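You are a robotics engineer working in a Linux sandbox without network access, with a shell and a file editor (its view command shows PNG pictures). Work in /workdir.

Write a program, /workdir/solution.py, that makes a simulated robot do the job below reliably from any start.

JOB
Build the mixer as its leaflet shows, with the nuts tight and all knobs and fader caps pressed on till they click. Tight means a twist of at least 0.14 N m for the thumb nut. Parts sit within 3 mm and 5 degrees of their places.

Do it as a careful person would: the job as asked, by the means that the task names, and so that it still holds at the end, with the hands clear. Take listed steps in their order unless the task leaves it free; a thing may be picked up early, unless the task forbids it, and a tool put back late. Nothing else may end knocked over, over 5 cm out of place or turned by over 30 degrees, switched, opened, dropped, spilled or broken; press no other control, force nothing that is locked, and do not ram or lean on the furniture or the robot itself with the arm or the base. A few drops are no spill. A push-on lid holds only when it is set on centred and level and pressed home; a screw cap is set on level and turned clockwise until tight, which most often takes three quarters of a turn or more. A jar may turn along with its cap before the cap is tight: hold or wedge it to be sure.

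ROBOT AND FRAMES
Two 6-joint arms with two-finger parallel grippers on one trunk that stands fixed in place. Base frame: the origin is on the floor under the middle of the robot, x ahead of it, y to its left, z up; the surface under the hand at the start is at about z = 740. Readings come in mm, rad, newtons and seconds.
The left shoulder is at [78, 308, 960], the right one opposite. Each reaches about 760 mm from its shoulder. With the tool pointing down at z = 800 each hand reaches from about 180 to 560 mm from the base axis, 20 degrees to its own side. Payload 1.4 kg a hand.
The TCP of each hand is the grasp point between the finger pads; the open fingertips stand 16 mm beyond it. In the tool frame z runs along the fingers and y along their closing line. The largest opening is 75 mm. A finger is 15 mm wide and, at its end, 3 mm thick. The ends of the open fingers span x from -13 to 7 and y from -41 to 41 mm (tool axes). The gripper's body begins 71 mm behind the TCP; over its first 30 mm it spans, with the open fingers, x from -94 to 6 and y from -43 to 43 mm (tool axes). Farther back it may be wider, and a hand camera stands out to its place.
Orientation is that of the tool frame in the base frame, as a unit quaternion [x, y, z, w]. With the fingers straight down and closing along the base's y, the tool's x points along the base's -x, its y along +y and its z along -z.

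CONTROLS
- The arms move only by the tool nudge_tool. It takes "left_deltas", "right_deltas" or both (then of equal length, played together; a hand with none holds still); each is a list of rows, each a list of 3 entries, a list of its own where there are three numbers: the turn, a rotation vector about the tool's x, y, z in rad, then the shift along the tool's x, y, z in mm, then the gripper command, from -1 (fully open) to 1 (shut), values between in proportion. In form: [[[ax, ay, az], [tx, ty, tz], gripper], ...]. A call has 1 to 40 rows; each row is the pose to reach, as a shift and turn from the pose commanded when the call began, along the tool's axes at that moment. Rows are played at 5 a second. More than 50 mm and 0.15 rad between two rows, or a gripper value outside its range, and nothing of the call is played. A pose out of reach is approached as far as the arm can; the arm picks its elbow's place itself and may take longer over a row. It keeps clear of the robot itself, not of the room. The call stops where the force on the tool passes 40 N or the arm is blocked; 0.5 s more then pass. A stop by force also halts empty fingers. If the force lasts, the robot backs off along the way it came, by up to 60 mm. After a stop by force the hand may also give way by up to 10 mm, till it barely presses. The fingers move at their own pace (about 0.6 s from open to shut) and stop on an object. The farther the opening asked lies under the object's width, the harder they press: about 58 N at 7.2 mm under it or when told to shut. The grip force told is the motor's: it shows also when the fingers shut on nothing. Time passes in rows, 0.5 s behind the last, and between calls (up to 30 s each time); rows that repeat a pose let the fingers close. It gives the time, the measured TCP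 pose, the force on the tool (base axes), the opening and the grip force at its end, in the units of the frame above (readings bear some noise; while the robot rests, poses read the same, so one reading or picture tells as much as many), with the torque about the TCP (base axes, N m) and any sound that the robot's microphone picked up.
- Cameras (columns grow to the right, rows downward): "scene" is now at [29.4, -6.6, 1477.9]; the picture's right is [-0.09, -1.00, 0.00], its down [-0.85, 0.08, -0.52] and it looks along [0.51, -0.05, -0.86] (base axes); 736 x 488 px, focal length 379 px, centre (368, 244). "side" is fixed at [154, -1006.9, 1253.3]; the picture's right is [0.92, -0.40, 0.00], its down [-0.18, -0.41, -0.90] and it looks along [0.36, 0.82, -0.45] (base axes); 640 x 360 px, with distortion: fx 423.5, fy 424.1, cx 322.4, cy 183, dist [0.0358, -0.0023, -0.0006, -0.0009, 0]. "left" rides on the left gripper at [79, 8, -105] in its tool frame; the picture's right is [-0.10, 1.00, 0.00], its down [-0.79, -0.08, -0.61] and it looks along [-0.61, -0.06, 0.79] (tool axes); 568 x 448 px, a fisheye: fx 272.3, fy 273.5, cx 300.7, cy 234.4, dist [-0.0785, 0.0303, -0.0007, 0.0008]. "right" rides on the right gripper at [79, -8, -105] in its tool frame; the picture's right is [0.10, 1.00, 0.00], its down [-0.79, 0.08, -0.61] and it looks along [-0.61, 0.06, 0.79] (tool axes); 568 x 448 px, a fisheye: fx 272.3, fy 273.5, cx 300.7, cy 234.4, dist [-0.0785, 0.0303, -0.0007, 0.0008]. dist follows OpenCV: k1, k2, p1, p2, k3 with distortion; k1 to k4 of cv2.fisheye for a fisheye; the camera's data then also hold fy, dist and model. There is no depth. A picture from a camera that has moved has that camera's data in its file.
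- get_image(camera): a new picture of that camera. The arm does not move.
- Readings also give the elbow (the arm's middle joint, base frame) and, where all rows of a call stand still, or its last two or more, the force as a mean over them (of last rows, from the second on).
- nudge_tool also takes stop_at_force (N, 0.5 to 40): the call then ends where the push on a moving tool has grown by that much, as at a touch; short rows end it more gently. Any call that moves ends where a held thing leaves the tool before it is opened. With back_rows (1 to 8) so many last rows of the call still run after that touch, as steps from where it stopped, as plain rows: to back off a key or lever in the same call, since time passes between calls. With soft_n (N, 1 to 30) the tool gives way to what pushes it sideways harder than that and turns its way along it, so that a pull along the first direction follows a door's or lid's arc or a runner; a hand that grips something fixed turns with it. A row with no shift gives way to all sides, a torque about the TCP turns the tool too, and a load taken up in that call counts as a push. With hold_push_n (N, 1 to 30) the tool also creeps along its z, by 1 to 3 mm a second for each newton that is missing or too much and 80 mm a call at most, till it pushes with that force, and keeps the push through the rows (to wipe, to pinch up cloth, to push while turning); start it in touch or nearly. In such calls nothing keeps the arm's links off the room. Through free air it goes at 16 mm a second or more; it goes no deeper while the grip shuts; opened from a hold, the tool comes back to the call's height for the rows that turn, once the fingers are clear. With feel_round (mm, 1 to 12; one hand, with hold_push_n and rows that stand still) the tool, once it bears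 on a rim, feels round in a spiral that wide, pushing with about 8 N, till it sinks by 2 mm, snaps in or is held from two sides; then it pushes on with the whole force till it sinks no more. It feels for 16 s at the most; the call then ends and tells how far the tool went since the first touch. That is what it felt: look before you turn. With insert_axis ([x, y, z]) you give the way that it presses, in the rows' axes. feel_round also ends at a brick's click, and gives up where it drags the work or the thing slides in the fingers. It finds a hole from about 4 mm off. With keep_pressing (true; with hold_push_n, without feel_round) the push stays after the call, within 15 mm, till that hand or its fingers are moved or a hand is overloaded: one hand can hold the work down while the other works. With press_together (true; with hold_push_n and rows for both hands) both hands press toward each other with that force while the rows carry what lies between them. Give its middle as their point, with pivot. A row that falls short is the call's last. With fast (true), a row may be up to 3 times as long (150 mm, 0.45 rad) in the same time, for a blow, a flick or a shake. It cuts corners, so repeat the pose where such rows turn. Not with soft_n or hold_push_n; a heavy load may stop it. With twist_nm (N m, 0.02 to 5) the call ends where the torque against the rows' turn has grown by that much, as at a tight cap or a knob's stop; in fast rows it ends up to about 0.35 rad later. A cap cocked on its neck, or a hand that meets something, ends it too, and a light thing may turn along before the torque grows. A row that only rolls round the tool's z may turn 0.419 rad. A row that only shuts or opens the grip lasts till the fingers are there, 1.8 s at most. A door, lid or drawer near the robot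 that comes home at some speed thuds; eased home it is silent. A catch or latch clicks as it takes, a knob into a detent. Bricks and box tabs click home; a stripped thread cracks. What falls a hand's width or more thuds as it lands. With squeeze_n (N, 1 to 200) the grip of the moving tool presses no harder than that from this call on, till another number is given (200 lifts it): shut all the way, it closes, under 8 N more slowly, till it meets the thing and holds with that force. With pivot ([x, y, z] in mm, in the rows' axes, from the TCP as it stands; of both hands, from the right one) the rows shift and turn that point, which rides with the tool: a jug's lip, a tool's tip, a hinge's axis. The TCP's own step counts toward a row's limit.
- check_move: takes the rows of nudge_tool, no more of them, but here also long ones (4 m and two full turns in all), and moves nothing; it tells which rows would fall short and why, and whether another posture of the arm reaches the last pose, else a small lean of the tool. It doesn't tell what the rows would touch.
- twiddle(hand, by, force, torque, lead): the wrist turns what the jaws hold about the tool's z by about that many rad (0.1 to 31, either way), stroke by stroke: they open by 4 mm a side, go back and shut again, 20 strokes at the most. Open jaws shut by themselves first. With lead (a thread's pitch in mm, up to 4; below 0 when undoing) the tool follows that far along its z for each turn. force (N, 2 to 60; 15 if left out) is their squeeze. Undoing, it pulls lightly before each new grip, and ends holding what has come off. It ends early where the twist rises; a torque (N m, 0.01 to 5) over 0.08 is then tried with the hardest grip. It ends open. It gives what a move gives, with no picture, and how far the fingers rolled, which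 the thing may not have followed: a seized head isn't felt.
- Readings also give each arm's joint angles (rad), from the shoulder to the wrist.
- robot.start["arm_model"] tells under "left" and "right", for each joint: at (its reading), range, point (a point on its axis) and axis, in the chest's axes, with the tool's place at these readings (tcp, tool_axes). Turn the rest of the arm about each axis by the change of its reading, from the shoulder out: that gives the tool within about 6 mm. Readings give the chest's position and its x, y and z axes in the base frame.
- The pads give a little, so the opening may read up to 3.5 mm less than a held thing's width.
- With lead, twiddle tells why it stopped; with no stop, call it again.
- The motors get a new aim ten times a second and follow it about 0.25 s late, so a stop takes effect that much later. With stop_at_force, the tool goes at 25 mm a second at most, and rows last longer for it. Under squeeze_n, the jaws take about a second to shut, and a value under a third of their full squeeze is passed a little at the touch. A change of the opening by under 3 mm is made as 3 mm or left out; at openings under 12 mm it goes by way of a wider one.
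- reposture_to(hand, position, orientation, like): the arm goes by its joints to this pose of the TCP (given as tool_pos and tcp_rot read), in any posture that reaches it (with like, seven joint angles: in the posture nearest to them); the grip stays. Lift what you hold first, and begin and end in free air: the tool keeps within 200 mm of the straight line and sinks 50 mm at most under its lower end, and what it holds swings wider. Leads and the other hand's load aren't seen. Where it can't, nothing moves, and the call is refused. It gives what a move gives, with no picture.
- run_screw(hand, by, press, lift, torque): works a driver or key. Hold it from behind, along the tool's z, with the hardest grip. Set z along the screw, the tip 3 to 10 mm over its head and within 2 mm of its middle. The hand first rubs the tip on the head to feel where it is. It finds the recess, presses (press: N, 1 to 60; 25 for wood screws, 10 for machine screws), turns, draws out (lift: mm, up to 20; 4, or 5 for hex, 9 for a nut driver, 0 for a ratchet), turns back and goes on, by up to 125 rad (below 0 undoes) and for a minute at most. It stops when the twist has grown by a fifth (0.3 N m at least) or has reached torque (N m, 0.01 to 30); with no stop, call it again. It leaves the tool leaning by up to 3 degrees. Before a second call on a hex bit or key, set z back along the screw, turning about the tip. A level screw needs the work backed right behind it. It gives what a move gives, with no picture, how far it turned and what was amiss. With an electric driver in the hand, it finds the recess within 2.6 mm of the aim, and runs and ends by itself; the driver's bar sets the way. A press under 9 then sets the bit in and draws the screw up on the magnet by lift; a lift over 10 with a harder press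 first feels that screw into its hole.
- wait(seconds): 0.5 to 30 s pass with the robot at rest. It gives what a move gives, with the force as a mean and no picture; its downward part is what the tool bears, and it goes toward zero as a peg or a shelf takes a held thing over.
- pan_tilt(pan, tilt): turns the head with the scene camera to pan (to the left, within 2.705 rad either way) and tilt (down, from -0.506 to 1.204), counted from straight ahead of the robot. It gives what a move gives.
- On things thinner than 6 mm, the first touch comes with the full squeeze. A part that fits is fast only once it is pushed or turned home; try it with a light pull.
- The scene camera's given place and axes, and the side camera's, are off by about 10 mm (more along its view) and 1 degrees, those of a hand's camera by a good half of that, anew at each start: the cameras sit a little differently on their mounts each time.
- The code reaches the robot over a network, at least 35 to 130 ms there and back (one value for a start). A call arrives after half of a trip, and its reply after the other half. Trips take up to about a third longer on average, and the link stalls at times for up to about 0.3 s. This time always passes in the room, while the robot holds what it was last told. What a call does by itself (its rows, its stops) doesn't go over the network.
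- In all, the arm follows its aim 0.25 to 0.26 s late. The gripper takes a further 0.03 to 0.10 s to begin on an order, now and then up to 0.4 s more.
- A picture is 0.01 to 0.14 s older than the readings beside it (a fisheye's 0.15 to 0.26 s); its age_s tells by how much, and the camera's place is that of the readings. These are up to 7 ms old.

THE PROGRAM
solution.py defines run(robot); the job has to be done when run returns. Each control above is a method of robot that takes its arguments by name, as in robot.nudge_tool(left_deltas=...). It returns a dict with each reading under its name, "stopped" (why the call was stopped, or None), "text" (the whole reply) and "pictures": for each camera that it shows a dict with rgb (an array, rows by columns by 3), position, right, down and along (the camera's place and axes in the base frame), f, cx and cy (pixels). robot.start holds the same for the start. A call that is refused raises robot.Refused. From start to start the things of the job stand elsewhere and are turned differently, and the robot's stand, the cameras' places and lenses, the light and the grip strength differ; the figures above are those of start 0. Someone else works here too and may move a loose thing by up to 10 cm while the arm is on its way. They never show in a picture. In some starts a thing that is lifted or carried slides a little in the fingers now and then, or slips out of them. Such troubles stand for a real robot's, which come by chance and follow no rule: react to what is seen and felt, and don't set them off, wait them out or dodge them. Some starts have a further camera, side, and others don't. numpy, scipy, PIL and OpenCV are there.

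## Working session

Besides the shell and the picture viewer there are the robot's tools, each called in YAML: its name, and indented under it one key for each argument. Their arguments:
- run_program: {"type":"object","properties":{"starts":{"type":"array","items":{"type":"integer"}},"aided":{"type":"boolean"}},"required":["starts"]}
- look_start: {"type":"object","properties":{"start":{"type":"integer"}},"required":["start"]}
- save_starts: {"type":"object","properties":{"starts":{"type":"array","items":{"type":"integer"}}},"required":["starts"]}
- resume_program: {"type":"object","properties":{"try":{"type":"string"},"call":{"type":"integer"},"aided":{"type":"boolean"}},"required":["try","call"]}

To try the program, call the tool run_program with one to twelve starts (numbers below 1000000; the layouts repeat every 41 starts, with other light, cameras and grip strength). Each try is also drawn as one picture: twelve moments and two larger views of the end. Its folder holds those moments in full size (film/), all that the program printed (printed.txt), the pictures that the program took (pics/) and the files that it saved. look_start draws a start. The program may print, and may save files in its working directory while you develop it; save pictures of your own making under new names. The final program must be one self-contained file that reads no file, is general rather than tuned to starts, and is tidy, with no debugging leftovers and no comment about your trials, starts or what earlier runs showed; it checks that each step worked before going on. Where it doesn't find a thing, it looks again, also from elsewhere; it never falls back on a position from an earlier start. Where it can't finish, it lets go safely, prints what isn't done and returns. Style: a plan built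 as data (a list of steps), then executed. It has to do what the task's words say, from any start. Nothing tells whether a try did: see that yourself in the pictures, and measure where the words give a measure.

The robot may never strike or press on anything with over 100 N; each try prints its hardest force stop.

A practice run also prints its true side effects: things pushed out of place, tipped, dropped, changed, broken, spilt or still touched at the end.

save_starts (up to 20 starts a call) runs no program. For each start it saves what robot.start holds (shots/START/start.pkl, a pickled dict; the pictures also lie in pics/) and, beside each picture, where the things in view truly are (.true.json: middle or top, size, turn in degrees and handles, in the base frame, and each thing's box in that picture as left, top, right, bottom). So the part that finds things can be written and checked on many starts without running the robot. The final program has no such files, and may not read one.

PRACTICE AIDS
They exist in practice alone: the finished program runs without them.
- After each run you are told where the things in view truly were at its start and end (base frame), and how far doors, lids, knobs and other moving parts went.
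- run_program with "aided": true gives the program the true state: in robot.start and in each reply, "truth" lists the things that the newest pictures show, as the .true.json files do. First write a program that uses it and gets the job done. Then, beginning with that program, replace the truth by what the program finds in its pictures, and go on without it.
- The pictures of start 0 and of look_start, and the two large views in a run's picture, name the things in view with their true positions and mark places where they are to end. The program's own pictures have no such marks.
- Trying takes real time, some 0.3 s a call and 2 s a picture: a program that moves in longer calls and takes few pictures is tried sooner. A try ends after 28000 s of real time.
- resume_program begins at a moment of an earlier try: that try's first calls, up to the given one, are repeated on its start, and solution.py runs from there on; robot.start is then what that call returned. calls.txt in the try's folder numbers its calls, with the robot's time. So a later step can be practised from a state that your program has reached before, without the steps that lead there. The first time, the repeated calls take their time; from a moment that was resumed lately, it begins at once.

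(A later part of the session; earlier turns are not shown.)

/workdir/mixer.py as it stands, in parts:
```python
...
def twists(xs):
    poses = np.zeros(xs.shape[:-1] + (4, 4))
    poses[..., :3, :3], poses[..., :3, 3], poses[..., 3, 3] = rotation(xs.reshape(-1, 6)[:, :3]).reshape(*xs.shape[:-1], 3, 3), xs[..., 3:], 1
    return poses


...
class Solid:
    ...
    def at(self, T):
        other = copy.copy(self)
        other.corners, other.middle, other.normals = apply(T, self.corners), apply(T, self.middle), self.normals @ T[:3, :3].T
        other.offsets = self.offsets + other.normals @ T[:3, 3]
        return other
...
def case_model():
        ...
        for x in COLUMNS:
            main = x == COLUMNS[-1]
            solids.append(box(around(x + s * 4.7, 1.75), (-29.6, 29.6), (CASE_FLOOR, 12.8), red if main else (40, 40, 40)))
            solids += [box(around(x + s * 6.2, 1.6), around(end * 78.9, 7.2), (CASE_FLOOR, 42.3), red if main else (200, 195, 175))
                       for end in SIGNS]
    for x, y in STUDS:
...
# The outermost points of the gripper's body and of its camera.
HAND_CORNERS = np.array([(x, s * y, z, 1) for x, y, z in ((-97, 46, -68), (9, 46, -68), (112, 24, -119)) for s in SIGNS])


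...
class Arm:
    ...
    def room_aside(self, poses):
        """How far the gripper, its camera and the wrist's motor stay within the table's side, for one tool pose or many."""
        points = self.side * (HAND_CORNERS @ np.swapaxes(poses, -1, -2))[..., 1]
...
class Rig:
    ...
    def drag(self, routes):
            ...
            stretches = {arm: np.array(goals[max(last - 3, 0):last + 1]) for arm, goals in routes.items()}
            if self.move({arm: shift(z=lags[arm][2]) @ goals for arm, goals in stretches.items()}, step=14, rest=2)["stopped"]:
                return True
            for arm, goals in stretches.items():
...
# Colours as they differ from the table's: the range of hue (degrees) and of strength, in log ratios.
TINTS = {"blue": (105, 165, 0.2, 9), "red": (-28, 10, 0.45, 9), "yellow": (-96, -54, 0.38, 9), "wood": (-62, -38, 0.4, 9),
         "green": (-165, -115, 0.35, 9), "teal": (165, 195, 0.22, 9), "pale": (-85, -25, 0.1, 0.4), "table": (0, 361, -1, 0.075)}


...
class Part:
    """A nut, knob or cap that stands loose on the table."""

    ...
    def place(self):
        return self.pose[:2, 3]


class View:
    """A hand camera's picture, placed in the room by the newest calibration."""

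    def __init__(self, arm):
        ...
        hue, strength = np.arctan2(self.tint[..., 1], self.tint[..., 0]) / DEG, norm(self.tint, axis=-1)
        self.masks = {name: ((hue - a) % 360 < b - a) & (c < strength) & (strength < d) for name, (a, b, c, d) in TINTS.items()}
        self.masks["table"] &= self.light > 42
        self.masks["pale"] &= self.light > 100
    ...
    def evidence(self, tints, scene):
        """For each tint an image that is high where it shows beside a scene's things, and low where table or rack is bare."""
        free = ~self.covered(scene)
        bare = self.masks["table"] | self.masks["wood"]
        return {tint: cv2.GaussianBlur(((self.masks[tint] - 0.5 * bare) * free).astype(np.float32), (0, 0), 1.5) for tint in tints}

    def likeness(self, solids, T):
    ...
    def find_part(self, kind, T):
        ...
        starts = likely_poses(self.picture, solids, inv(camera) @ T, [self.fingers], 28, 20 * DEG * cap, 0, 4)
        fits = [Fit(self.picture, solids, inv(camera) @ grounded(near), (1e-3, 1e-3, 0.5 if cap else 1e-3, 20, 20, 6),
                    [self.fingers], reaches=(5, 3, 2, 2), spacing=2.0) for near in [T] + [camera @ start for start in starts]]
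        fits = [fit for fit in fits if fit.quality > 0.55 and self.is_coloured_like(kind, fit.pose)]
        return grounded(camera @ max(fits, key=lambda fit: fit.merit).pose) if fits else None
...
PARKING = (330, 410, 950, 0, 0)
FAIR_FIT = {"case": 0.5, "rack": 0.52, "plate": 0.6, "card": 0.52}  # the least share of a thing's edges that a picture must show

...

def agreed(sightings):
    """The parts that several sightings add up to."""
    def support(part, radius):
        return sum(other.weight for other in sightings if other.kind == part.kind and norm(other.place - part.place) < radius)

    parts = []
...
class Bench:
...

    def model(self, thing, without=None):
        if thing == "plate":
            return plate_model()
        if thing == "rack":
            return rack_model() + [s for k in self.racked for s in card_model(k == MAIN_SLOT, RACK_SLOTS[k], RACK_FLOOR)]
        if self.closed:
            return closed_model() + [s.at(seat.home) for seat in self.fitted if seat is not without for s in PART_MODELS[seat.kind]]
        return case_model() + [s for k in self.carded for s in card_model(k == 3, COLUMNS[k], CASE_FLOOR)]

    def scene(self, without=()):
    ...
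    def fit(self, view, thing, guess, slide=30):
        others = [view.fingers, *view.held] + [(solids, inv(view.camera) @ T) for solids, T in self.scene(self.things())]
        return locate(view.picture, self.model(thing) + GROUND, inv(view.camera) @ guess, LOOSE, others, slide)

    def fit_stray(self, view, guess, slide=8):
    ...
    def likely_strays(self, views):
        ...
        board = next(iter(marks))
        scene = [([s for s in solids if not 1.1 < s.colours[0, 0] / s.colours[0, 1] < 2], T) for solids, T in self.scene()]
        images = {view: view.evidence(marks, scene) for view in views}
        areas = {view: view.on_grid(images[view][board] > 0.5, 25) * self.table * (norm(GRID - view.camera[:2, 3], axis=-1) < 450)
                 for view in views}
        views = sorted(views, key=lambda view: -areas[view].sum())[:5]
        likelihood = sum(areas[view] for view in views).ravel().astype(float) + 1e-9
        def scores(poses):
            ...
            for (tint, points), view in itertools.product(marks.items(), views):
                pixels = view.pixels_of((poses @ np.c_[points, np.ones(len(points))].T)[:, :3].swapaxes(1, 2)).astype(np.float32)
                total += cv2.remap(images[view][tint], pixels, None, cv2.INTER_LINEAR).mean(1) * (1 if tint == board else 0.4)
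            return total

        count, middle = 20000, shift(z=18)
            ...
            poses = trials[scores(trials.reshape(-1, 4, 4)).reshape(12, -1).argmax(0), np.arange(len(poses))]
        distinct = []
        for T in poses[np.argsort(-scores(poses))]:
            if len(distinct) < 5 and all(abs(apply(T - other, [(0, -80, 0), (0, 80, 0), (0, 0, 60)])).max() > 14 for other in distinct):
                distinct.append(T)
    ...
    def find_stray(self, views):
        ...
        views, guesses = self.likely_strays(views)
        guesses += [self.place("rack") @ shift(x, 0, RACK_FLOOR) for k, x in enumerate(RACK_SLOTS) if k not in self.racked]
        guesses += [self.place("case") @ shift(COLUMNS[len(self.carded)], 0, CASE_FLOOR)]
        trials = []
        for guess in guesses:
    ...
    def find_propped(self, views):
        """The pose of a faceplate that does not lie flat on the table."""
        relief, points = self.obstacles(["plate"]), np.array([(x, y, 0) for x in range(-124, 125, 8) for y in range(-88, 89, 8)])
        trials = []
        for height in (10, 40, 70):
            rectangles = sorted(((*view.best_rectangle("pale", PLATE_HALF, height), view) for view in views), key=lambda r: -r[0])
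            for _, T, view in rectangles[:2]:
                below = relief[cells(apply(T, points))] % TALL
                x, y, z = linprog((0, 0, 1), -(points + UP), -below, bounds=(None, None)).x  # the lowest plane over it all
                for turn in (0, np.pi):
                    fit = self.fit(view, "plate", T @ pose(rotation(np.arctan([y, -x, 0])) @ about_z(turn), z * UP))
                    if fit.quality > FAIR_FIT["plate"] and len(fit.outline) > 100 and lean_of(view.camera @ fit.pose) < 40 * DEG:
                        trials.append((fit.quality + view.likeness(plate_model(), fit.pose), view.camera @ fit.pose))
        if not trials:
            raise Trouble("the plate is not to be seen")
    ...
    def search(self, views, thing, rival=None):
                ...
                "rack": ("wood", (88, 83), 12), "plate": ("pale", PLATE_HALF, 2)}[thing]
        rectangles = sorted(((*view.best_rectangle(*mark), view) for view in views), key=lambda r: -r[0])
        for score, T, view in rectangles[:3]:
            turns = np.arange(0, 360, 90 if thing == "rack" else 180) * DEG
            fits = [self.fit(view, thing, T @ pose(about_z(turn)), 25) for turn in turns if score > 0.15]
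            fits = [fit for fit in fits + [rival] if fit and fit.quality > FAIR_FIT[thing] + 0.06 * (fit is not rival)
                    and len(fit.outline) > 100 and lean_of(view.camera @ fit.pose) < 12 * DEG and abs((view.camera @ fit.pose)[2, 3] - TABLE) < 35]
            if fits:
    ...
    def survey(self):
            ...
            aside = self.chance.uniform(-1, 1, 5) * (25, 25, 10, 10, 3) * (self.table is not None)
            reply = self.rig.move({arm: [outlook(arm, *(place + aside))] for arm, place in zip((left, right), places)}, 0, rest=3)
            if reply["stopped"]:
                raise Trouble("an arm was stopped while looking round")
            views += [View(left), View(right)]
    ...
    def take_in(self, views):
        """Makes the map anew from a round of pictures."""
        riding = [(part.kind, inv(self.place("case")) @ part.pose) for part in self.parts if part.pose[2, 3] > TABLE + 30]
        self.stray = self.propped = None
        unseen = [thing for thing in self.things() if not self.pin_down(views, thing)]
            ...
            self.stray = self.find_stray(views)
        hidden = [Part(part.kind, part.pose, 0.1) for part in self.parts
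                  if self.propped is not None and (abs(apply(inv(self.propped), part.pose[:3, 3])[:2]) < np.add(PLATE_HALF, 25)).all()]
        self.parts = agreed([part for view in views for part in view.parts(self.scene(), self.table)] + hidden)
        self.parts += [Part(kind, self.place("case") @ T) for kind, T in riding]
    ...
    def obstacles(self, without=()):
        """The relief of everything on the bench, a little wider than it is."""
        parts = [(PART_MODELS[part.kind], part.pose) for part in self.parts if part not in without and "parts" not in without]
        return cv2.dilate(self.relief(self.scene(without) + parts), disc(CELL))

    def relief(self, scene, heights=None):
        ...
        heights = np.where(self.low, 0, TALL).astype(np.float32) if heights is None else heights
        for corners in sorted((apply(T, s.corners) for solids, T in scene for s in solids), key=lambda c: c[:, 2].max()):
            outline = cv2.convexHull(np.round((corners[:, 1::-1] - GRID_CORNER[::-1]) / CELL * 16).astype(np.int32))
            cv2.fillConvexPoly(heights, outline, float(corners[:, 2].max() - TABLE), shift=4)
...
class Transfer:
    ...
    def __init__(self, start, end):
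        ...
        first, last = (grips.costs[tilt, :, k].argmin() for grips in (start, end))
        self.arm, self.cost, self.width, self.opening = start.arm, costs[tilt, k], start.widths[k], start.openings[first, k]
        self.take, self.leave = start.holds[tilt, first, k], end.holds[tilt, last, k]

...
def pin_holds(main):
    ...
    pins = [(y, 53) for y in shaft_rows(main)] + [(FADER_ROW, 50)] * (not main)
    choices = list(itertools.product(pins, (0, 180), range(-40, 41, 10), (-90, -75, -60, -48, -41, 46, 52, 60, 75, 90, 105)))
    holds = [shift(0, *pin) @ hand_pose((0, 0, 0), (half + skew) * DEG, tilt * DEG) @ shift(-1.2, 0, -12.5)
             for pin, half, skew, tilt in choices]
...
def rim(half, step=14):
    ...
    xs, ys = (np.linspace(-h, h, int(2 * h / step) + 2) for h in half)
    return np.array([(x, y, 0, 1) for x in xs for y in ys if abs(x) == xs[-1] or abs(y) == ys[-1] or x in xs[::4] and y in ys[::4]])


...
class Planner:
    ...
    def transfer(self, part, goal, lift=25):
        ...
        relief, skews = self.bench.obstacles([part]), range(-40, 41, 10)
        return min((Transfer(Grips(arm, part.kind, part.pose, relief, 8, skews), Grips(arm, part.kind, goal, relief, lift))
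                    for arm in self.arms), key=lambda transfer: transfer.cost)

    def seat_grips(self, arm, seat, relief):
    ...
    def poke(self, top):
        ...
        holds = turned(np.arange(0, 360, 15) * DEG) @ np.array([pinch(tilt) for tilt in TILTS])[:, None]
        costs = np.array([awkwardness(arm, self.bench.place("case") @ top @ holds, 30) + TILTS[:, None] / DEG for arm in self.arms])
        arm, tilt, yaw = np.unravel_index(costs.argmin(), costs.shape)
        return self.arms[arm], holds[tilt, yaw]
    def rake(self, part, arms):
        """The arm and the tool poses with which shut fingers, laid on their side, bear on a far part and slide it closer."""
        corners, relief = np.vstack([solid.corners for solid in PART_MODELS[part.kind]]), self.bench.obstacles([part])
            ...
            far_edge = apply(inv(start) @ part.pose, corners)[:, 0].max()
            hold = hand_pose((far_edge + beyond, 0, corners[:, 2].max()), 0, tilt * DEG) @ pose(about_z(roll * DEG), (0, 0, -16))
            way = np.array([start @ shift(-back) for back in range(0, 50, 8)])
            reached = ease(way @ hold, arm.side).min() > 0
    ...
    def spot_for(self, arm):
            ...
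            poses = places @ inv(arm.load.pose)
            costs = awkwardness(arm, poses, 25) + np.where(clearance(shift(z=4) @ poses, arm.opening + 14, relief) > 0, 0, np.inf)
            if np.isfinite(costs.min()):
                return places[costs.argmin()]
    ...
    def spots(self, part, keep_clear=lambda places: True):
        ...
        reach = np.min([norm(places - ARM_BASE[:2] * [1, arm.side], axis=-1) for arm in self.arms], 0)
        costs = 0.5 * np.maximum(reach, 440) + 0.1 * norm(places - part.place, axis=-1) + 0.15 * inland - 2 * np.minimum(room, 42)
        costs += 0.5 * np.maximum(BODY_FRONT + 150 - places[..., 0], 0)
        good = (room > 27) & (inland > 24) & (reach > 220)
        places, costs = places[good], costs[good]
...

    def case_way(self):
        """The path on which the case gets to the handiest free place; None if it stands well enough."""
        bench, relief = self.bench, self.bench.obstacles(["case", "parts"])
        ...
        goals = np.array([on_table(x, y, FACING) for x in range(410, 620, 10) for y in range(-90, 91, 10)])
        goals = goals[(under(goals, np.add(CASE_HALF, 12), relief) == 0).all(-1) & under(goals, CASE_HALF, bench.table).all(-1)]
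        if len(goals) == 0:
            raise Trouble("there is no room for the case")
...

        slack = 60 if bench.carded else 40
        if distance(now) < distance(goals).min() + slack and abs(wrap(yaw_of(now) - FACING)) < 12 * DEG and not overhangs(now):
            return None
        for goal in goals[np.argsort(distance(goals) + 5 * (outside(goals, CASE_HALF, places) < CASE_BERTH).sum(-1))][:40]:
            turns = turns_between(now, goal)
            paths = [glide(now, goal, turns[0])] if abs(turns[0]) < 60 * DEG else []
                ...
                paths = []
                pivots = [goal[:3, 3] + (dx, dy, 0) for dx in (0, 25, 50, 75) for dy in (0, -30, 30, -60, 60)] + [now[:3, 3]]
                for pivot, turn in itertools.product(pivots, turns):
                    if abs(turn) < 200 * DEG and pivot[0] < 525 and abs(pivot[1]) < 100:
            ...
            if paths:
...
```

```bash
cd /workdir && rm -r src && cp -r src_before_tidy src && cat > tidy1.py <<'E'
from ed import rep
rep('a','''    poses = np.zeros(xs.shape[:-1] + (4, 4))
    poses[..., :3, :3], poses[..., :3, 3], poses[..., 3, 3] = rotation(xs.reshape(-1, 6)[:, :3]).reshape(*xs.shape[:-1], 3, 3), xs[..., 3:], 1
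''','''    poses = np.zeros(xs.shape[:-1] + (4, 4))
    poses[..., :3, :3] = rotation(xs.reshape(-1, 6)[:, :3]).reshape(*xs.shape[:-1], 3, 3)
    poses[..., :3, 3], poses[..., 3, 3] = xs[..., 3:], 1
''')
rep('b','''        other.corners, other.middle, other.normals = apply(T, self.corners), apply(T, self.middle), self.normals @ T[:3, :3].T
''','''        other.corners, other.middle = apply(T, self.corners), apply(T, self.middle)
        other.normals = self.normals @ T[:3, :3].T
''')
rep('c','''            main = x == COLUMNS[-1]
            solids.append(box(around(x + s * 4.7, 1.75), (-29.6, 29.6), (CASE_FLOOR, 12.8), red if main else (40, 40, 40)))
            solids += [box(around(x + s * 6.2, 1.6), around(end * 78.9, 7.2), (CASE_FLOOR, 42.3), red if main else (200, 195, 175))
''','''            socket, guide = (red, red) if x == COLUMNS[-1] else ((40, 40, 40), (200, 195, 175))
            solids.append(box(around(x + s * 4.7, 1.75), (-29.6, 29.6), (CASE_FLOOR, 12.8), socket))
            solids += [box(around(x + s * 6.2, 1.6), around(end * 78.9, 7.2), (CASE_FLOOR, 42.3), guide)
''','''HAND_CORNERS = np.array([(x, s * y, z, 1) for x, y, z in ((-97, 46, -68), (9, 46, -68), (112, 24, -119)) for s in SIGNS])''',
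'''HAND_CORNERS = np.array([(x, s * y, z, 1) for x, y, z in ((-97, 46, -68), (9, 46, -68), (112, 24, -119))
                         for s in SIGNS])''')
rep('d','''"""How far the gripper, its camera and the wrist's motor stay within the table's side, for one tool pose or many."""''',
'''"""How far the hand and the wrist's motor stay within the table's side, for one tool pose or many."""''',
'''            if self.move({arm: shift(z=lags[arm][2]) @ goals for arm, goals in stretches.items()}, step=14, rest=2)["stopped"]:
''','''            raised = {arm: shift(z=lags[arm][2]) @ goals for arm, goals in stretches.items()}
            if self.move(raised, step=14, rest=2)["stopped"]:
''')
rep('e','''TINTS = {"blue": (105, 165, 0.2, 9), "red": (-28, 10, 0.45, 9), "yellow": (-96, -54, 0.38, 9), "wood": (-62, -38, 0.4, 9),
         "green": (-165, -115, 0.35, 9), "teal": (165, 195, 0.22, 9), "pale": (-85, -25, 0.1, 0.4), "table": (0, 361, -1, 0.075)}''',
'''TINTS = {"blue": (105, 165, 0.2, 9), "red": (-28, 10, 0.45, 9), "yellow": (-96, -54, 0.38, 9),
         "wood": (-62, -38, 0.4, 9), "green": (-165, -115, 0.35, 9), "teal": (165, 195, 0.22, 9),
         "pale": (-85, -25, 0.1, 0.4), "table": (0, 361, -1, 0.075)}''',
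'''(strength < d) for name, (a, b, c, d) in TINTS.items()}''','''(strength < d)
                      for name, (a, b, c, d) in TINTS.items()}''',
'''"""For each tint an image that is high where it shows beside a scene's things, and low where table or rack is bare."""''',
'''"""For each tint an image that is high where it shows beside a scene's things, and low on table or rack."""''',
''', (0, 0), 1.5) for tint in tints}''',''', (0, 0), 1.5)
                for tint in tints}''',
'''        fits = [Fit(self.picture, solids, inv(camera) @ grounded(near), (1e-3, 1e-3, 0.5 if cap else 1e-3, 20, 20, 6),
                    [self.fingers], reaches=(5, 3, 2, 2), spacing=2.0) for near in [T] + [camera @ start for start in starts]]
''','''        guesses = [grounded(near) for near in [T] + [camera @ start for start in starts]]
        fits = [Fit(self.picture, solids, inv(camera) @ guess, (1e-3, 1e-3, 0.5 if cap else 1e-3, 20, 20, 6),
                    [self.fingers], reaches=(5, 3, 2, 2), spacing=2.0) for guess in guesses]
''')
rep('f','''FAIR_FIT = {"case": 0.5, "rack": 0.52, "plate": 0.6, "card": 0.52}  # the least share of a thing's edges that a picture must show''',
'''# The least share of a thing's edges that a picture must show.
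FAIR_FIT = {"case": 0.5, "rack": 0.52, "plate": 0.6, "card": 0.52}''',
'''        return sum(other.weight for other in sightings if other.kind == part.kind and norm(other.place - part.place) < radius)''',
'''        return sum(other.weight for other in sightings
                   if other.kind == part.kind and norm(other.place - part.place) < radius)''',
'''            return rack_model() + [s for k in self.racked for s in card_model(k == MAIN_SLOT, RACK_SLOTS[k], RACK_FLOOR)]
''','''            cards = [card_model(k == MAIN_SLOT, RACK_SLOTS[k], RACK_FLOOR) for k in self.racked]
            return sum(cards, rack_model())
''','''            return closed_model() + [s.at(seat.home) for seat in self.fitted if seat is not without for s in PART_MODELS[seat.kind]]
        return case_model() + [s for k in self.carded for s in card_model(k == 3, COLUMNS[k], CASE_FLOOR)]
''','''            seats = [seat for seat in self.fitted if seat is not without]
            return closed_model() + [solid.at(seat.home) for seat in seats for solid in PART_MODELS[seat.kind]]
        cards = [card_model(k == 3, COLUMNS[k], CASE_FLOOR) for k in self.carded if k != without]
        return sum(cards, case_model())
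''','''    def model(self, thing, without=None):
''','''    def model(self, thing, without=None):
        """A large thing as it now is. without: a fitted part's seat, or a card's column, that is left out."""
''','''        others = [view.fingers, *view.held] + [(solids, inv(view.camera) @ T) for solids, T in self.scene(self.things())]
        return locate(view.picture, self.model(thing) + GROUND, inv(view.camera) @ guess, LOOSE, others, slide)
''','''        strays = [(solids, inv(view.camera) @ T) for solids, T in self.scene(self.things())]
        return locate(view.picture, self.model(thing) + GROUND, inv(view.camera) @ guess, LOOSE,
                      [view.fingers, *view.held, *strays], slide)
''','''        scene = [([s for s in solids if not 1.1 < s.colours[0, 0] / s.colours[0, 1] < 2], T) for solids, T in self.scene()]
''','''        scene = [([solid for solid in solids if not 1.1 < solid.colours[0, 0] / solid.colours[0, 1] < 2], T)
                 for solids, T in self.scene()]
''','''        areas = {view: view.on_grid(images[view][board] > 0.5, 25) * self.table * (norm(GRID - view.camera[:2, 3], axis=-1) < 450)
                 for view in views}
''','''        near = {view: self.table * (norm(GRID - view.camera[:2, 3], axis=-1) < 450) for view in views}
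        areas = {view: view.on_grid(images[view][board] > 0.5, 25) * near[view] for view in views}
''','''                pixels = view.pixels_of((poses @ np.c_[points, np.ones(len(points))].T)[:, :3].swapaxes(1, 2)).astype(np.float32)
                total += cv2.remap(images[view][tint], pixels, None, cv2.INTER_LINEAR).mean(1) * (1 if tint == board else 0.4)
''','''                pixels = view.pixels_of((poses @ np.c_[points, np.ones(len(points))].T)[:, :3].swapaxes(1, 2))
                shown = cv2.remap(images[view][tint], pixels.astype(np.float32), None, cv2.INTER_LINEAR)
                total += shown.mean(1) * (1 if tint == board else 0.4)
''','''        distinct = []
''','''        distinct, corners = [], [(0, -80, 0), (0, 80, 0), (0, 0, 60)]
''','''abs(apply(T - other, [(0, -80, 0), (0, 80, 0), (0, 0, 60)])).max()''','''abs(apply(T - other, corners)).max()''',
'''        guesses += [self.place("rack") @ shift(x, 0, RACK_FLOOR) for k, x in enumerate(RACK_SLOTS) if k not in self.racked]
''','''        guesses += [self.place("rack") @ shift(x, 0, RACK_FLOOR) for k, x in enumerate(RACK_SLOTS)
                    if k not in self.racked]
''','''        relief, points = self.obstacles(["plate"]), np.array([(x, y, 0) for x in range(-124, 125, 8) for y in range(-88, 89, 8)])
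        trials = []
''','''        points = np.array([(x, y, 0) for x in range(-124, 125, 8) for y in range(-88, 89, 8)])
        relief, trials = self.obstacles(["plate"]), []
''','''            rectangles = sorted(((*view.best_rectangle("pale", PLATE_HALF, height), view) for view in views), key=lambda r: -r[0])
            for _, T, view in rectangles[:2]:
''','''            for _, T, view in best_rectangles(views, "pale", PLATE_HALF, height)[:2]:
''','''bounds=(None, None)).x  # the lowest plane over it all''','''bounds=(None, None)).x  # the plane on top of all''',
'''                    if fit.quality > FAIR_FIT["plate"] and len(fit.outline) > 100 and lean_of(view.camera @ fit.pose) < 40 * DEG:
                        trials.append((fit.quality + view.likeness(plate_model(), fit.pose), view.camera @ fit.pose))
''','''                    seen = view.camera @ fit.pose
                    if fit.quality > FAIR_FIT["plate"] and len(fit.outline) > 100 and lean_of(seen) < 40 * DEG:
                        trials.append((fit.quality + view.likeness(plate_model(), fit.pose), seen))
''','''        rectangles = sorted(((*view.best_rectangle(*mark), view) for view in views), key=lambda r: -r[0])
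        for score, T, view in rectangles[:3]:
''','''        for score, T, view in best_rectangles(views, *mark)[:3]:
''','''                    and len(fit.outline) > 100 and lean_of(view.camera @ fit.pose) < 12 * DEG and abs((view.camera @ fit.pose)[2, 3] - TABLE) < 35]''',
'''                    and len(fit.outline) > 100 and stands_on_table(view.camera @ fit.pose)]''',
'''def agreed(sightings):''','''def best_rectangles(views, tint, half, height):
    """For each view the score and pose of the rectangle that a colour fills best, and that view; best first."""
    return sorted(((*view.best_rectangle(tint, half, height), view) for view in views), key=lambda found: -found[0])


def stands_on_table(T):
    return lean_of(T) < 12 * DEG and abs(T[2, 3] - TABLE) < 35


def agreed(sightings):''',
'''            reply = self.rig.move({arm: [outlook(arm, *(place + aside))] for arm, place in zip((left, right), places)}, 0, rest=3)
            if reply["stopped"]:
''','''            routes = {arm: [outlook(arm, *(place + aside))] for arm, place in zip((left, right), places)}
            if self.rig.move(routes, 0, rest=3)["stopped"]:
''','''        riding = [(part.kind, inv(self.place("case")) @ part.pose) for part in self.parts if part.pose[2, 3] > TABLE + 30]
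''','''        riding = [(part.kind, inv(self.place("case")) @ part.pose) for part in self.parts if part.on_mixer]
''','''        hidden = [Part(part.kind, part.pose, 0.1) for part in self.parts
                  if self.propped is not None and (abs(apply(inv(self.propped), part.pose[:3, 3])[:2]) < np.add(PLATE_HALF, 25)).all()]
''','''        hidden = [Part(part.kind, part.pose, 0.1) for part in self.parts if self.propped is not None
                  and (abs(apply(inv(self.propped), part.pose[:3, 3])[:2]) < np.add(PLATE_HALF, 25)).all()]
''','''        parts = [(PART_MODELS[part.kind], part.pose) for part in self.parts if part not in without and "parts" not in without]
''','''        parts = [(PART_MODELS[part.kind], part.pose) for part in self.parts
                 if part not in without and "parts" not in without]
''','''        for corners in sorted((apply(T, s.corners) for solids, T in scene for s in solids), key=lambda c: c[:, 2].max()):
''','''        bodies = [apply(T, solid.corners) for solids, T in scene for solid in solids]
        for corners in sorted(bodies, key=lambda corners: corners[:, 2].max()):
''')
rep('e','''        return self.pose[:2, 3]
''','''        return self.pose[:2, 3]

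    @property
    def on_mixer(self):
        return self.pose[2, 3] > TABLE + 30
''','that stands loose on the table.','that stands loose on the table or the faceplate.')
rep('g','''        self.arm, self.cost, self.width, self.opening = start.arm, costs[tilt, k], start.widths[k], start.openings[first, k]
''','''        self.arm, self.cost = start.arm, costs[tilt, k]
        self.width, self.opening = start.widths[k], start.openings[first, k]
''','''    choices = list(itertools.product(pins, (0, 180), range(-40, 41, 10), (-90, -75, -60, -48, -41, 46, 52, 60, 75, 90, 105)))
''','''    tilts = (-90, -75, -60, -48, -41, 46, 52, 60, 75, 90, 105)
    choices = list(itertools.product(pins, (0, 180), range(-40, 41, 10), tilts))
''','''for y in ys if abs(x) == xs[-1] or''','''for y in ys
                     if abs(x) == xs[-1] or''',
'''        return min((Transfer(Grips(arm, part.kind, part.pose, relief, 8, skews), Grips(arm, part.kind, goal, relief, lift))
                    for arm in self.arms), key=lambda transfer: transfer.cost)
''','''        transfers = [Transfer(Grips(arm, part.kind, part.pose, relief, 8, skews),
                              Grips(arm, part.kind, goal, relief, lift)) for arm in self.arms]
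        return min(transfers, key=lambda transfer: transfer.cost)
''','''        costs = np.array([awkwardness(arm, self.bench.place("case") @ top @ holds, 30) + TILTS[:, None] / DEG for arm in self.arms])
''','''        poses = self.bench.place("case") @ top @ holds
        costs = np.array([awkwardness(arm, poses, 30) + TILTS[:, None] / DEG for arm in self.arms])
''','''"""The arm and the tool poses with which shut fingers, laid on their side, bear on a far part and slide it closer."""''',
'''"""The arm and the poses with which shut fingers, laid on their side, bear on a far part and slide it in."""''',
'''            hold = hand_pose((far_edge + beyond, 0, corners[:, 2].max()), 0, tilt * DEG) @ pose(about_z(roll * DEG), (0, 0, -16))
''','''            tips = hand_pose((far_edge + beyond, 0, corners[:, 2].max()), 0, tilt * DEG)
            hold = tips @ pose(about_z(roll * DEG), (0, 0, -16))
''','''            costs = awkwardness(arm, poses, 25) + np.where(clearance(shift(z=4) @ poses, arm.opening + 14, relief) > 0, 0, np.inf)
''','''            free = clearance(shift(z=4) @ poses, arm.opening + 14, relief) > 0
            costs = np.where(free, awkwardness(arm, poses, 25), np.inf)
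''','''        costs = 0.5 * np.maximum(reach, 440) + 0.1 * norm(places - part.place, axis=-1) + 0.15 * inland - 2 * np.minimum(room, 42)
        costs += 0.5 * np.maximum(BODY_FRONT + 150 - places[..., 0], 0)
''','''        costs = 0.5 * np.maximum(reach, 440) + 0.1 * norm(places - part.place, axis=-1) + 0.15 * inland
        costs += 0.5 * np.maximum(BODY_FRONT + 150 - places[..., 0], 0) - 2 * np.minimum(room, 42)
''','''        goals = goals[(under(goals, np.add(CASE_HALF, 12), relief) == 0).all(-1) & under(goals, CASE_HALF, bench.table).all(-1)]
''','''        goals = self.vacant(goals, CASE_HALF, 12, relief)
''','''        goals = goals[(under(goals, np.add(PLATE_HALF, 18), relief) == 0).all(-1) & under(goals, PLATE_HALF, bench.table).all(-1)]
''','''        goals = self.vacant(goals, PLATE_HALF, 18, relief)
''','''    def case_way(self):
''','''    def vacant(self, places, half, margin, relief):
        """Those of a large thing's places that are on the table and leave a margin round it."""
        free = (under(places, np.add(half, margin), relief) == 0).all(-1)
        return places[free & under(places, half, self.bench.table).all(-1)]

    def case_way(self):
''','''        slack = 60 if bench.carded else 40
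        if distance(now) < distance(goals).min() + slack and abs(wrap(yaw_of(now) - FACING)) < 12 * DEG and not overhangs(now):
            return None
        for goal in goals[np.argsort(distance(goals) + 5 * (outside(goals, CASE_HALF, places) < CASE_BERTH).sum(-1))][:40]:
''','''        def effort(path):
            return len(path) + 6 * len(self.in_the_way(path, CASE_HALF, CASE_BERTH)) + 2 * overhangs(path).sum()

        near = distance(now) < distance(goals).min() + (60 if bench.carded else 40)
        if near and abs(wrap(yaw_of(now) - FACING)) < 12 * DEG and not overhangs(now):
            return None
        clutter = (outside(goals, CASE_HALF, places) < CASE_BERTH).sum(-1)
        for goal in goals[np.argsort(distance(goals) + 5 * clutter)][:40]:
''','''                pivots = [goal[:3, 3] + (dx, dy, 0) for dx in (0, 25, 50, 75) for dy in (0, -30, 30, -60, 60)] + [now[:3, 3]]
                for pivot, turn in itertools.product(pivots, turns):
''','''                pivots = [goal[:3, 3] + (dx, dy, 0) for dx in (0, 25, 50, 75) for dy in (0, -30, 30, -60, 60)]
                for pivot, turn in itertools.product(pivots + [now[:3, 3]], turns):
''','''                        paths.append(np.vstack([glide(now, first, 0), glide(first, second, turn), glide(second, goal, 0)]))
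''','''                        legs = glide(now, first, 0), glide(first, second, turn), glide(second, goal, 0)
                        paths.append(np.vstack(legs))
''','''key=lambda path: len(path) + 6 * len(self.in_the_way(path, CASE_HALF, CASE_BERTH)) + 2 * overhangs(path).sum())''','key=effort)',
'''        relief, beyond, closed = self.bench.obstacles(["parts"]), self.bench.obstacles(["parts", "case"]), self.bench.closed
        points = [(x, -15, PLATE_FOOT + 18) for x in (-HANDLE_X, HANDLE_X)] if closed else [(x, y, PLATE_FOOT + 2.7) for x, y in STUDS]
''','''        relief, beyond = self.bench.obstacles(["parts"]), self.bench.obstacles(["parts", "case"])
        closed, handles = self.bench.closed, [(x, -15, PLATE_FOOT + 18) for x in (-HANDLE_X, HANDLE_X)]
        points = handles if closed else [(x, y, PLATE_FOOT + 2.7) for x, y in STUDS]
''','''                usable = np.isfinite(awkwardness(arm, poses[:, 0], 25)) & (closed | (clearance(poses[:, 0], 22, relief) > 0))
''','''                usable = np.isfinite(awkwardness(arm, poses[:, 0], 25))
                usable &= closed | (clearance(poses[:, 0], 22, relief) > 0)
''','''            pairs.append((count, norm(tracks[left, 0] - tracks[right, 0]) - max(tracks[left, 0, 0], tracks[right, 0, 0]), left, right))
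''','''            pairs.append((count, norm(span[0]) - max(tracks[left, 0, 0], tracks[right, 0, 0]), left, right))
''','''        return np.vstack([stands] + [stands @ pose(rotation([0, -s * 90 * DEG, 0]), (30 * s, 0, CARD_LYING)) for s in SIGNS])
''','''        lying = [stands @ pose(rotation([0, -s * 90 * DEG, 0]), (30 * s, 0, CARD_LYING)) for s in SIGNS]
        return np.vstack([stands, *lying])
''','''A fallen card is taken by a pin and stood on its foot; if no hand can do that where it lies, it is laid elsewhere.''',
'''A fallen card is taken by a pin and stood on its foot; if that cannot be done there, it is laid elsewhere first.''',
'''                          for x, s in ends for lean in range(-50, 51, 10) for tilt in TILTS[::2].tolist() + [TILTS[-1]]])''',
'''                          for x, s in ends for lean in range(-50, 51, 10) for tilt in (*TILTS[::2], TILTS[-1])])''',
'''        for hold, turn in itertools.product(lifts[np.argsort(direct)[:np.isfinite(direct).sum() * flat]], turns_between(now, seat)):
            path = glide(now, bench.place("case"), turn)
            if (ease(shift(z=45) @ path @ hold, arm.side) > 0).all() and self.passable(path, PLATE_HALF, relief, OVER_CASE):
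''','''        handy = lifts[np.argsort(direct)[:np.isfinite(direct).sum() * flat]]
        for hold, turn in itertools.product(handy, turns_between(now, seat)):
            path = glide(now, bench.place("case"), turn)
            reached = (ease(shift(z=45) @ path @ hold, arm.side) > 0).all()
            if reached and self.passable(path, PLATE_HALF, relief, OVER_CASE):
''','''        clutter = (60 if flat else 600) * (outside(goals, PLATE_HALF, [part.place for part in bench.parts]) < 28).sum(-1)
''','''        clutter = (outside(goals, PLATE_HALF, [part.place for part in bench.parts]) < 28).sum(-1)
''','''.min(1) + clutter + 100''','''.min(1) + (60 if flat else 600) * clutter + 100''',
'''        costs = np.hstack([holding + lifts_now, awkwardness(arm, goals[:, None] @ drags, 5) + drags_now + 60]) + by_goal[:, None]
''','''        dragging = awkwardness(arm, goals[:, None] @ drags, 5) + drags_now + 60
        costs = np.hstack([holding + lifts_now, dragging]) + by_goal[:, None]
''','''                    swept = 0 if height else 60 * len(self.in_the_way(path, PLATE_HALF, PLATE_BERTH)) + abs(turn) / DEG / 3
                    legs.append((costs[goal, hold] + swept, len(legs), holds[hold], path, height))
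''','''                    swept = 60 * len(self.in_the_way(path, PLATE_HALF, PLATE_BERTH)) + abs(turn) / DEG / 3
                    legs.append((costs[goal, hold] + (0 if height else swept), len(legs), holds[hold], path, height))
''')
rep('h','''        plain = on_table(*part.place, np.arctan2(out[1], out[0])) @ hand_pose((-40, 0, before[2, 3] - TABLE), 0, 30 * DEG)
        for look in (shift(z=45) @ goal, shift(-20, 50, 85) @ goal, shift(-20, -50, 85) @ goal, shift(z=95) @ plain):
''','''        plain = pose(about_z(np.arctan2(out[1], out[0])), before[:3, 3]) @ hand_pose((-40, 0, 95), 0, 30 * DEG)
        for look in (shift(z=45) @ goal, shift(-20, 50, 85) @ goal, shift(-20, -50, 85) @ goal, plain):
''','''            if before[2, 3] > TABLE + 30:
''','''            if part.on_mixer:
''','''        self.close_on(arm, Load(part.kind, PART_MODELS[part.kind], transfer.leave, transfer.width - 4.5, transfer.width + 3))
''','''        widths = transfer.width - 4.5, transfer.width + 3
        self.close_on(arm, Load(part.kind, PART_MODELS[part.kind], transfer.leave, *widths))
''','''            fit = locate(view.picture, stray_model(self.bench.main_is_out), view.held[0][1], (0.05, 0.05, 0.05, 3, 3, 3),
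                         [view.fingers, (GROUND, inv(view.camera) @ on_table(0, 0))], 15)
''','''            fit = locate(view.picture, stray_model(self.bench.main_is_out), view.held[0][1],
                         (0.05, 0.05, 0.05, 3, 3, 3), [view.fingers, (GROUND, inv(view.camera) @ on_table(0, 0))], 15)
''','''            arm.travel(arm.within_reach(case @ hand_pose((-20 * arm.side, -20, 150), (90 - 30 * arm.side) * DEG, 8 * DEG)))
''','''            post = case @ hand_pose((-20 * arm.side, -20, 150), (90 - 30 * arm.side) * DEG, 8 * DEG)
            arm.travel(arm.within_reach(post))
''','''        others = case_model() + [s for k in self.bench.carded - {column} for s in card_model(k == 3, COLUMNS[k], CASE_FLOOR)]
''','''        others = self.bench.model("case", without=column)
''','''            fit = locate(view.picture, plate_model(), inv(view.camera) @ arm.pose @ arm.load.pose, LOOSE, [view.fingers], 25)
''','''            guess = inv(view.camera) @ arm.pose @ arm.load.pose
            fit = locate(view.picture, plate_model(), guess, LOOSE, [view.fingers], 25)
''')
rep('i','''            view, seen, part = self.touch(arm, case @ shift(*4.5 * across + make_up) @ seat.top @ inv(arm.load.pose), case)
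''','''            beside = case @ shift(*4.5 * across + make_up) @ seat.top
            view, seen, part = self.touch(arm, beside @ inv(arm.load.pose), case)
''','''        fits = [Fit(view.picture, PART_MODELS[seat.kind], home, (0.005, 0.005, 0.02, 0.5, 0.5, 8), others, home @ shift(z=z),
                    (4, 3, 2, 2), 2.0) for z in (0, 3, 6)]
''','''        fits = [Fit(view.picture, PART_MODELS[seat.kind], home, (0.005, 0.005, 0.02, 0.5, 0.5, 8), others,
                    home @ shift(z=z), (4, 3, 2, 2), 2.0) for z in (0, 3, 6)]
''','''        return (inv(home) @ fit.pose)[2, 3] if fit.quality > 0.45 and view.is_coloured_like(seat.kind, fit.pose) else None
''','''        shown = fit.quality > 0.45 and view.is_coloured_like(seat.kind, fit.pose)
        return (inv(home) @ fit.pose)[2, 3] if shown else None
''','''"""One stroke along an arc of tool poses, from its pose `first` on; gives how far it got if the twist stopped it."""''',
'''"""One stroke along an arc of tool poses, from pose `first` on; gives its angle if the twist stopped it."""''',
'''            self.carry_plate(arm, max(paths, key=lambda path: min(ease(path @ inv(load.pose), arm.side).min(), 0)), height)
''','''            path = max(paths, key=lambda path: min(ease(path @ inv(load.pose), arm.side).min(), 0))
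            self.carry_plate(arm, path, height)
''')
rep('j','''ROLLS = (0.0, 0.8, -0.8, 0.4, -0.4, 1.2, -1.2)  # the wrists' favourite roll in each attempt at a step, so that no two are alike''',
'''# The wrists' favourite roll in each attempt at a step, so that no two attempts are alike.
ROLLS = (0.0, 0.8, -0.8, 0.4, -0.4, 1.2, -1.2)''')
E
python3 tidy1.py && sh mk.sh && awk 'length>120{print FILENAME":"FNR": "$0}' src/*.py; python3 -c "import mixer"; wc mixer.py
```

```text
  2473  15982 130654 mixer.py
```

```bash
cd /workdir && ls shots | wc -l; ls runs | grep -E 'start45$'; cat runs/042_start45/printed.txt | head; python3 - <<'E'
import glob,cv2,numpy as np,os
rows=[]
for d in sorted(glob.glob('runs/*_start*'))+sorted(glob.glob('shots/*')):
    s=d.split('start')[-1].split('/')[-1]
    for c in('left','right'):
        f=sorted(glob.glob(d+f'/pics/*_{c}.png'))
        if f and (s,c) not in [(r[0],r[1]) for r in rows]:
            im=cv2.imread(f[0])[60:300,100:480]; rows.append((s,c,np.median(im.max(2)),np.percentile(im.max(2),95)))
rows.sort(key=lambda r:-r[2]); print(len(rows)); print([(r[0],r[1][0],int(r[2])) for r in rows[:14]]); print([(r[0],r[1][0],int(r[2])) for r in rows[-10:]])
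E
```

```text
85
042_start45
043_start45
case in front of the robot: the plate is not to be seen
case in front of the robot: the plate is not to be seen
case in front of the robot: the plate is not to be seen
case in front of the robot: the plate is not to be seen
case in front of the robot: the plate is not to be seen
Not done: case in front of the robot, card of channel 1, card of channel 2, card of channel 3, main card, faceplate, thumb nut 1, thumb nut 2, thumb nut 3, thumb nut 4, red gain knob 1, red gain knob 2, red gain knob 3, blue tone knob 1, blue tone knob 2, blue tone knob 3, black main knob, yellow knob, fader cap 1, fader cap 2, fader cap 3, last look
180
[('45', 'r', 225), ('8', 'r', 147), ('82', 'r', 146), ('19', 'r', 138), ('12', 'r', 135), ('20', 'r', 132), ('124', 'r', 131), ('46', 'r', 130), ('61', 'r', 129), ('3', 'r', 128), ('135', 'r', 126), ('88', 'r', 122), ('59', 'r', 119), ('96', 'r', 119)]
[('95', 'l', 55), ('59', 'l', 54), ('97', 'l', 54), ('45', 'l', 53), ('128', 'l', 52), ('44', 'l', 51), ('85', 'l', 50), ('139', 'l', 48), ('86', 'l', 46), ('4', 'r', 42)]
```

```bash
cd /workdir && ls runs/042_start45/pics | head -20; python3 - <<'E'
import cv2,numpy as np,glob
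fs=sorted(glob.glob('runs/042_start45/pics/*_right.png'))[:5]+sorted(glob.glob('runs/042_start45/pics/*_left.png'))[:1]
ims=[cv2.resize(cv2.imread(f),None,fx=.75,fy=.75) for f in fs]
cv2.imwrite('v/a.png',np.vstack([np.hstack(ims[:3]),np.hstack(ims[3:])]))
E
```

```text
000_left.json
000_left.png
000_right.json
000_right.png
000_scene.json
000_scene.png
000_side.json
000_side.png
005_left.json
005_left.png
006_right.json
006_right.png
008_left.json
008_left.png
009_right.json
009_right.png
011_left.json
011_left.png
012_right.json
012_right.png
```

View /workdir/v/a.png

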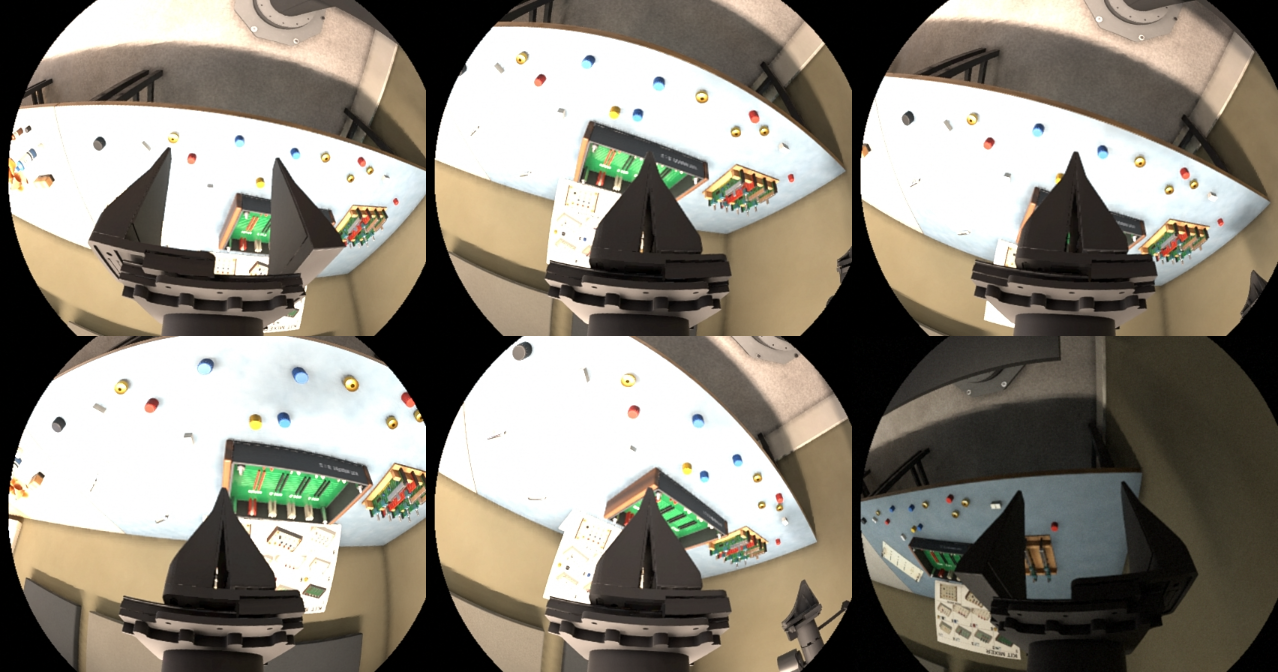

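```bash
cd /workdir && cat full.py && cp full.py solution.py
```

```text
import sys; sys.path.insert(0,'/workdir')
from hx import *
def run(robot):
  with quiet(1):
    M.run(harness(robot))
```

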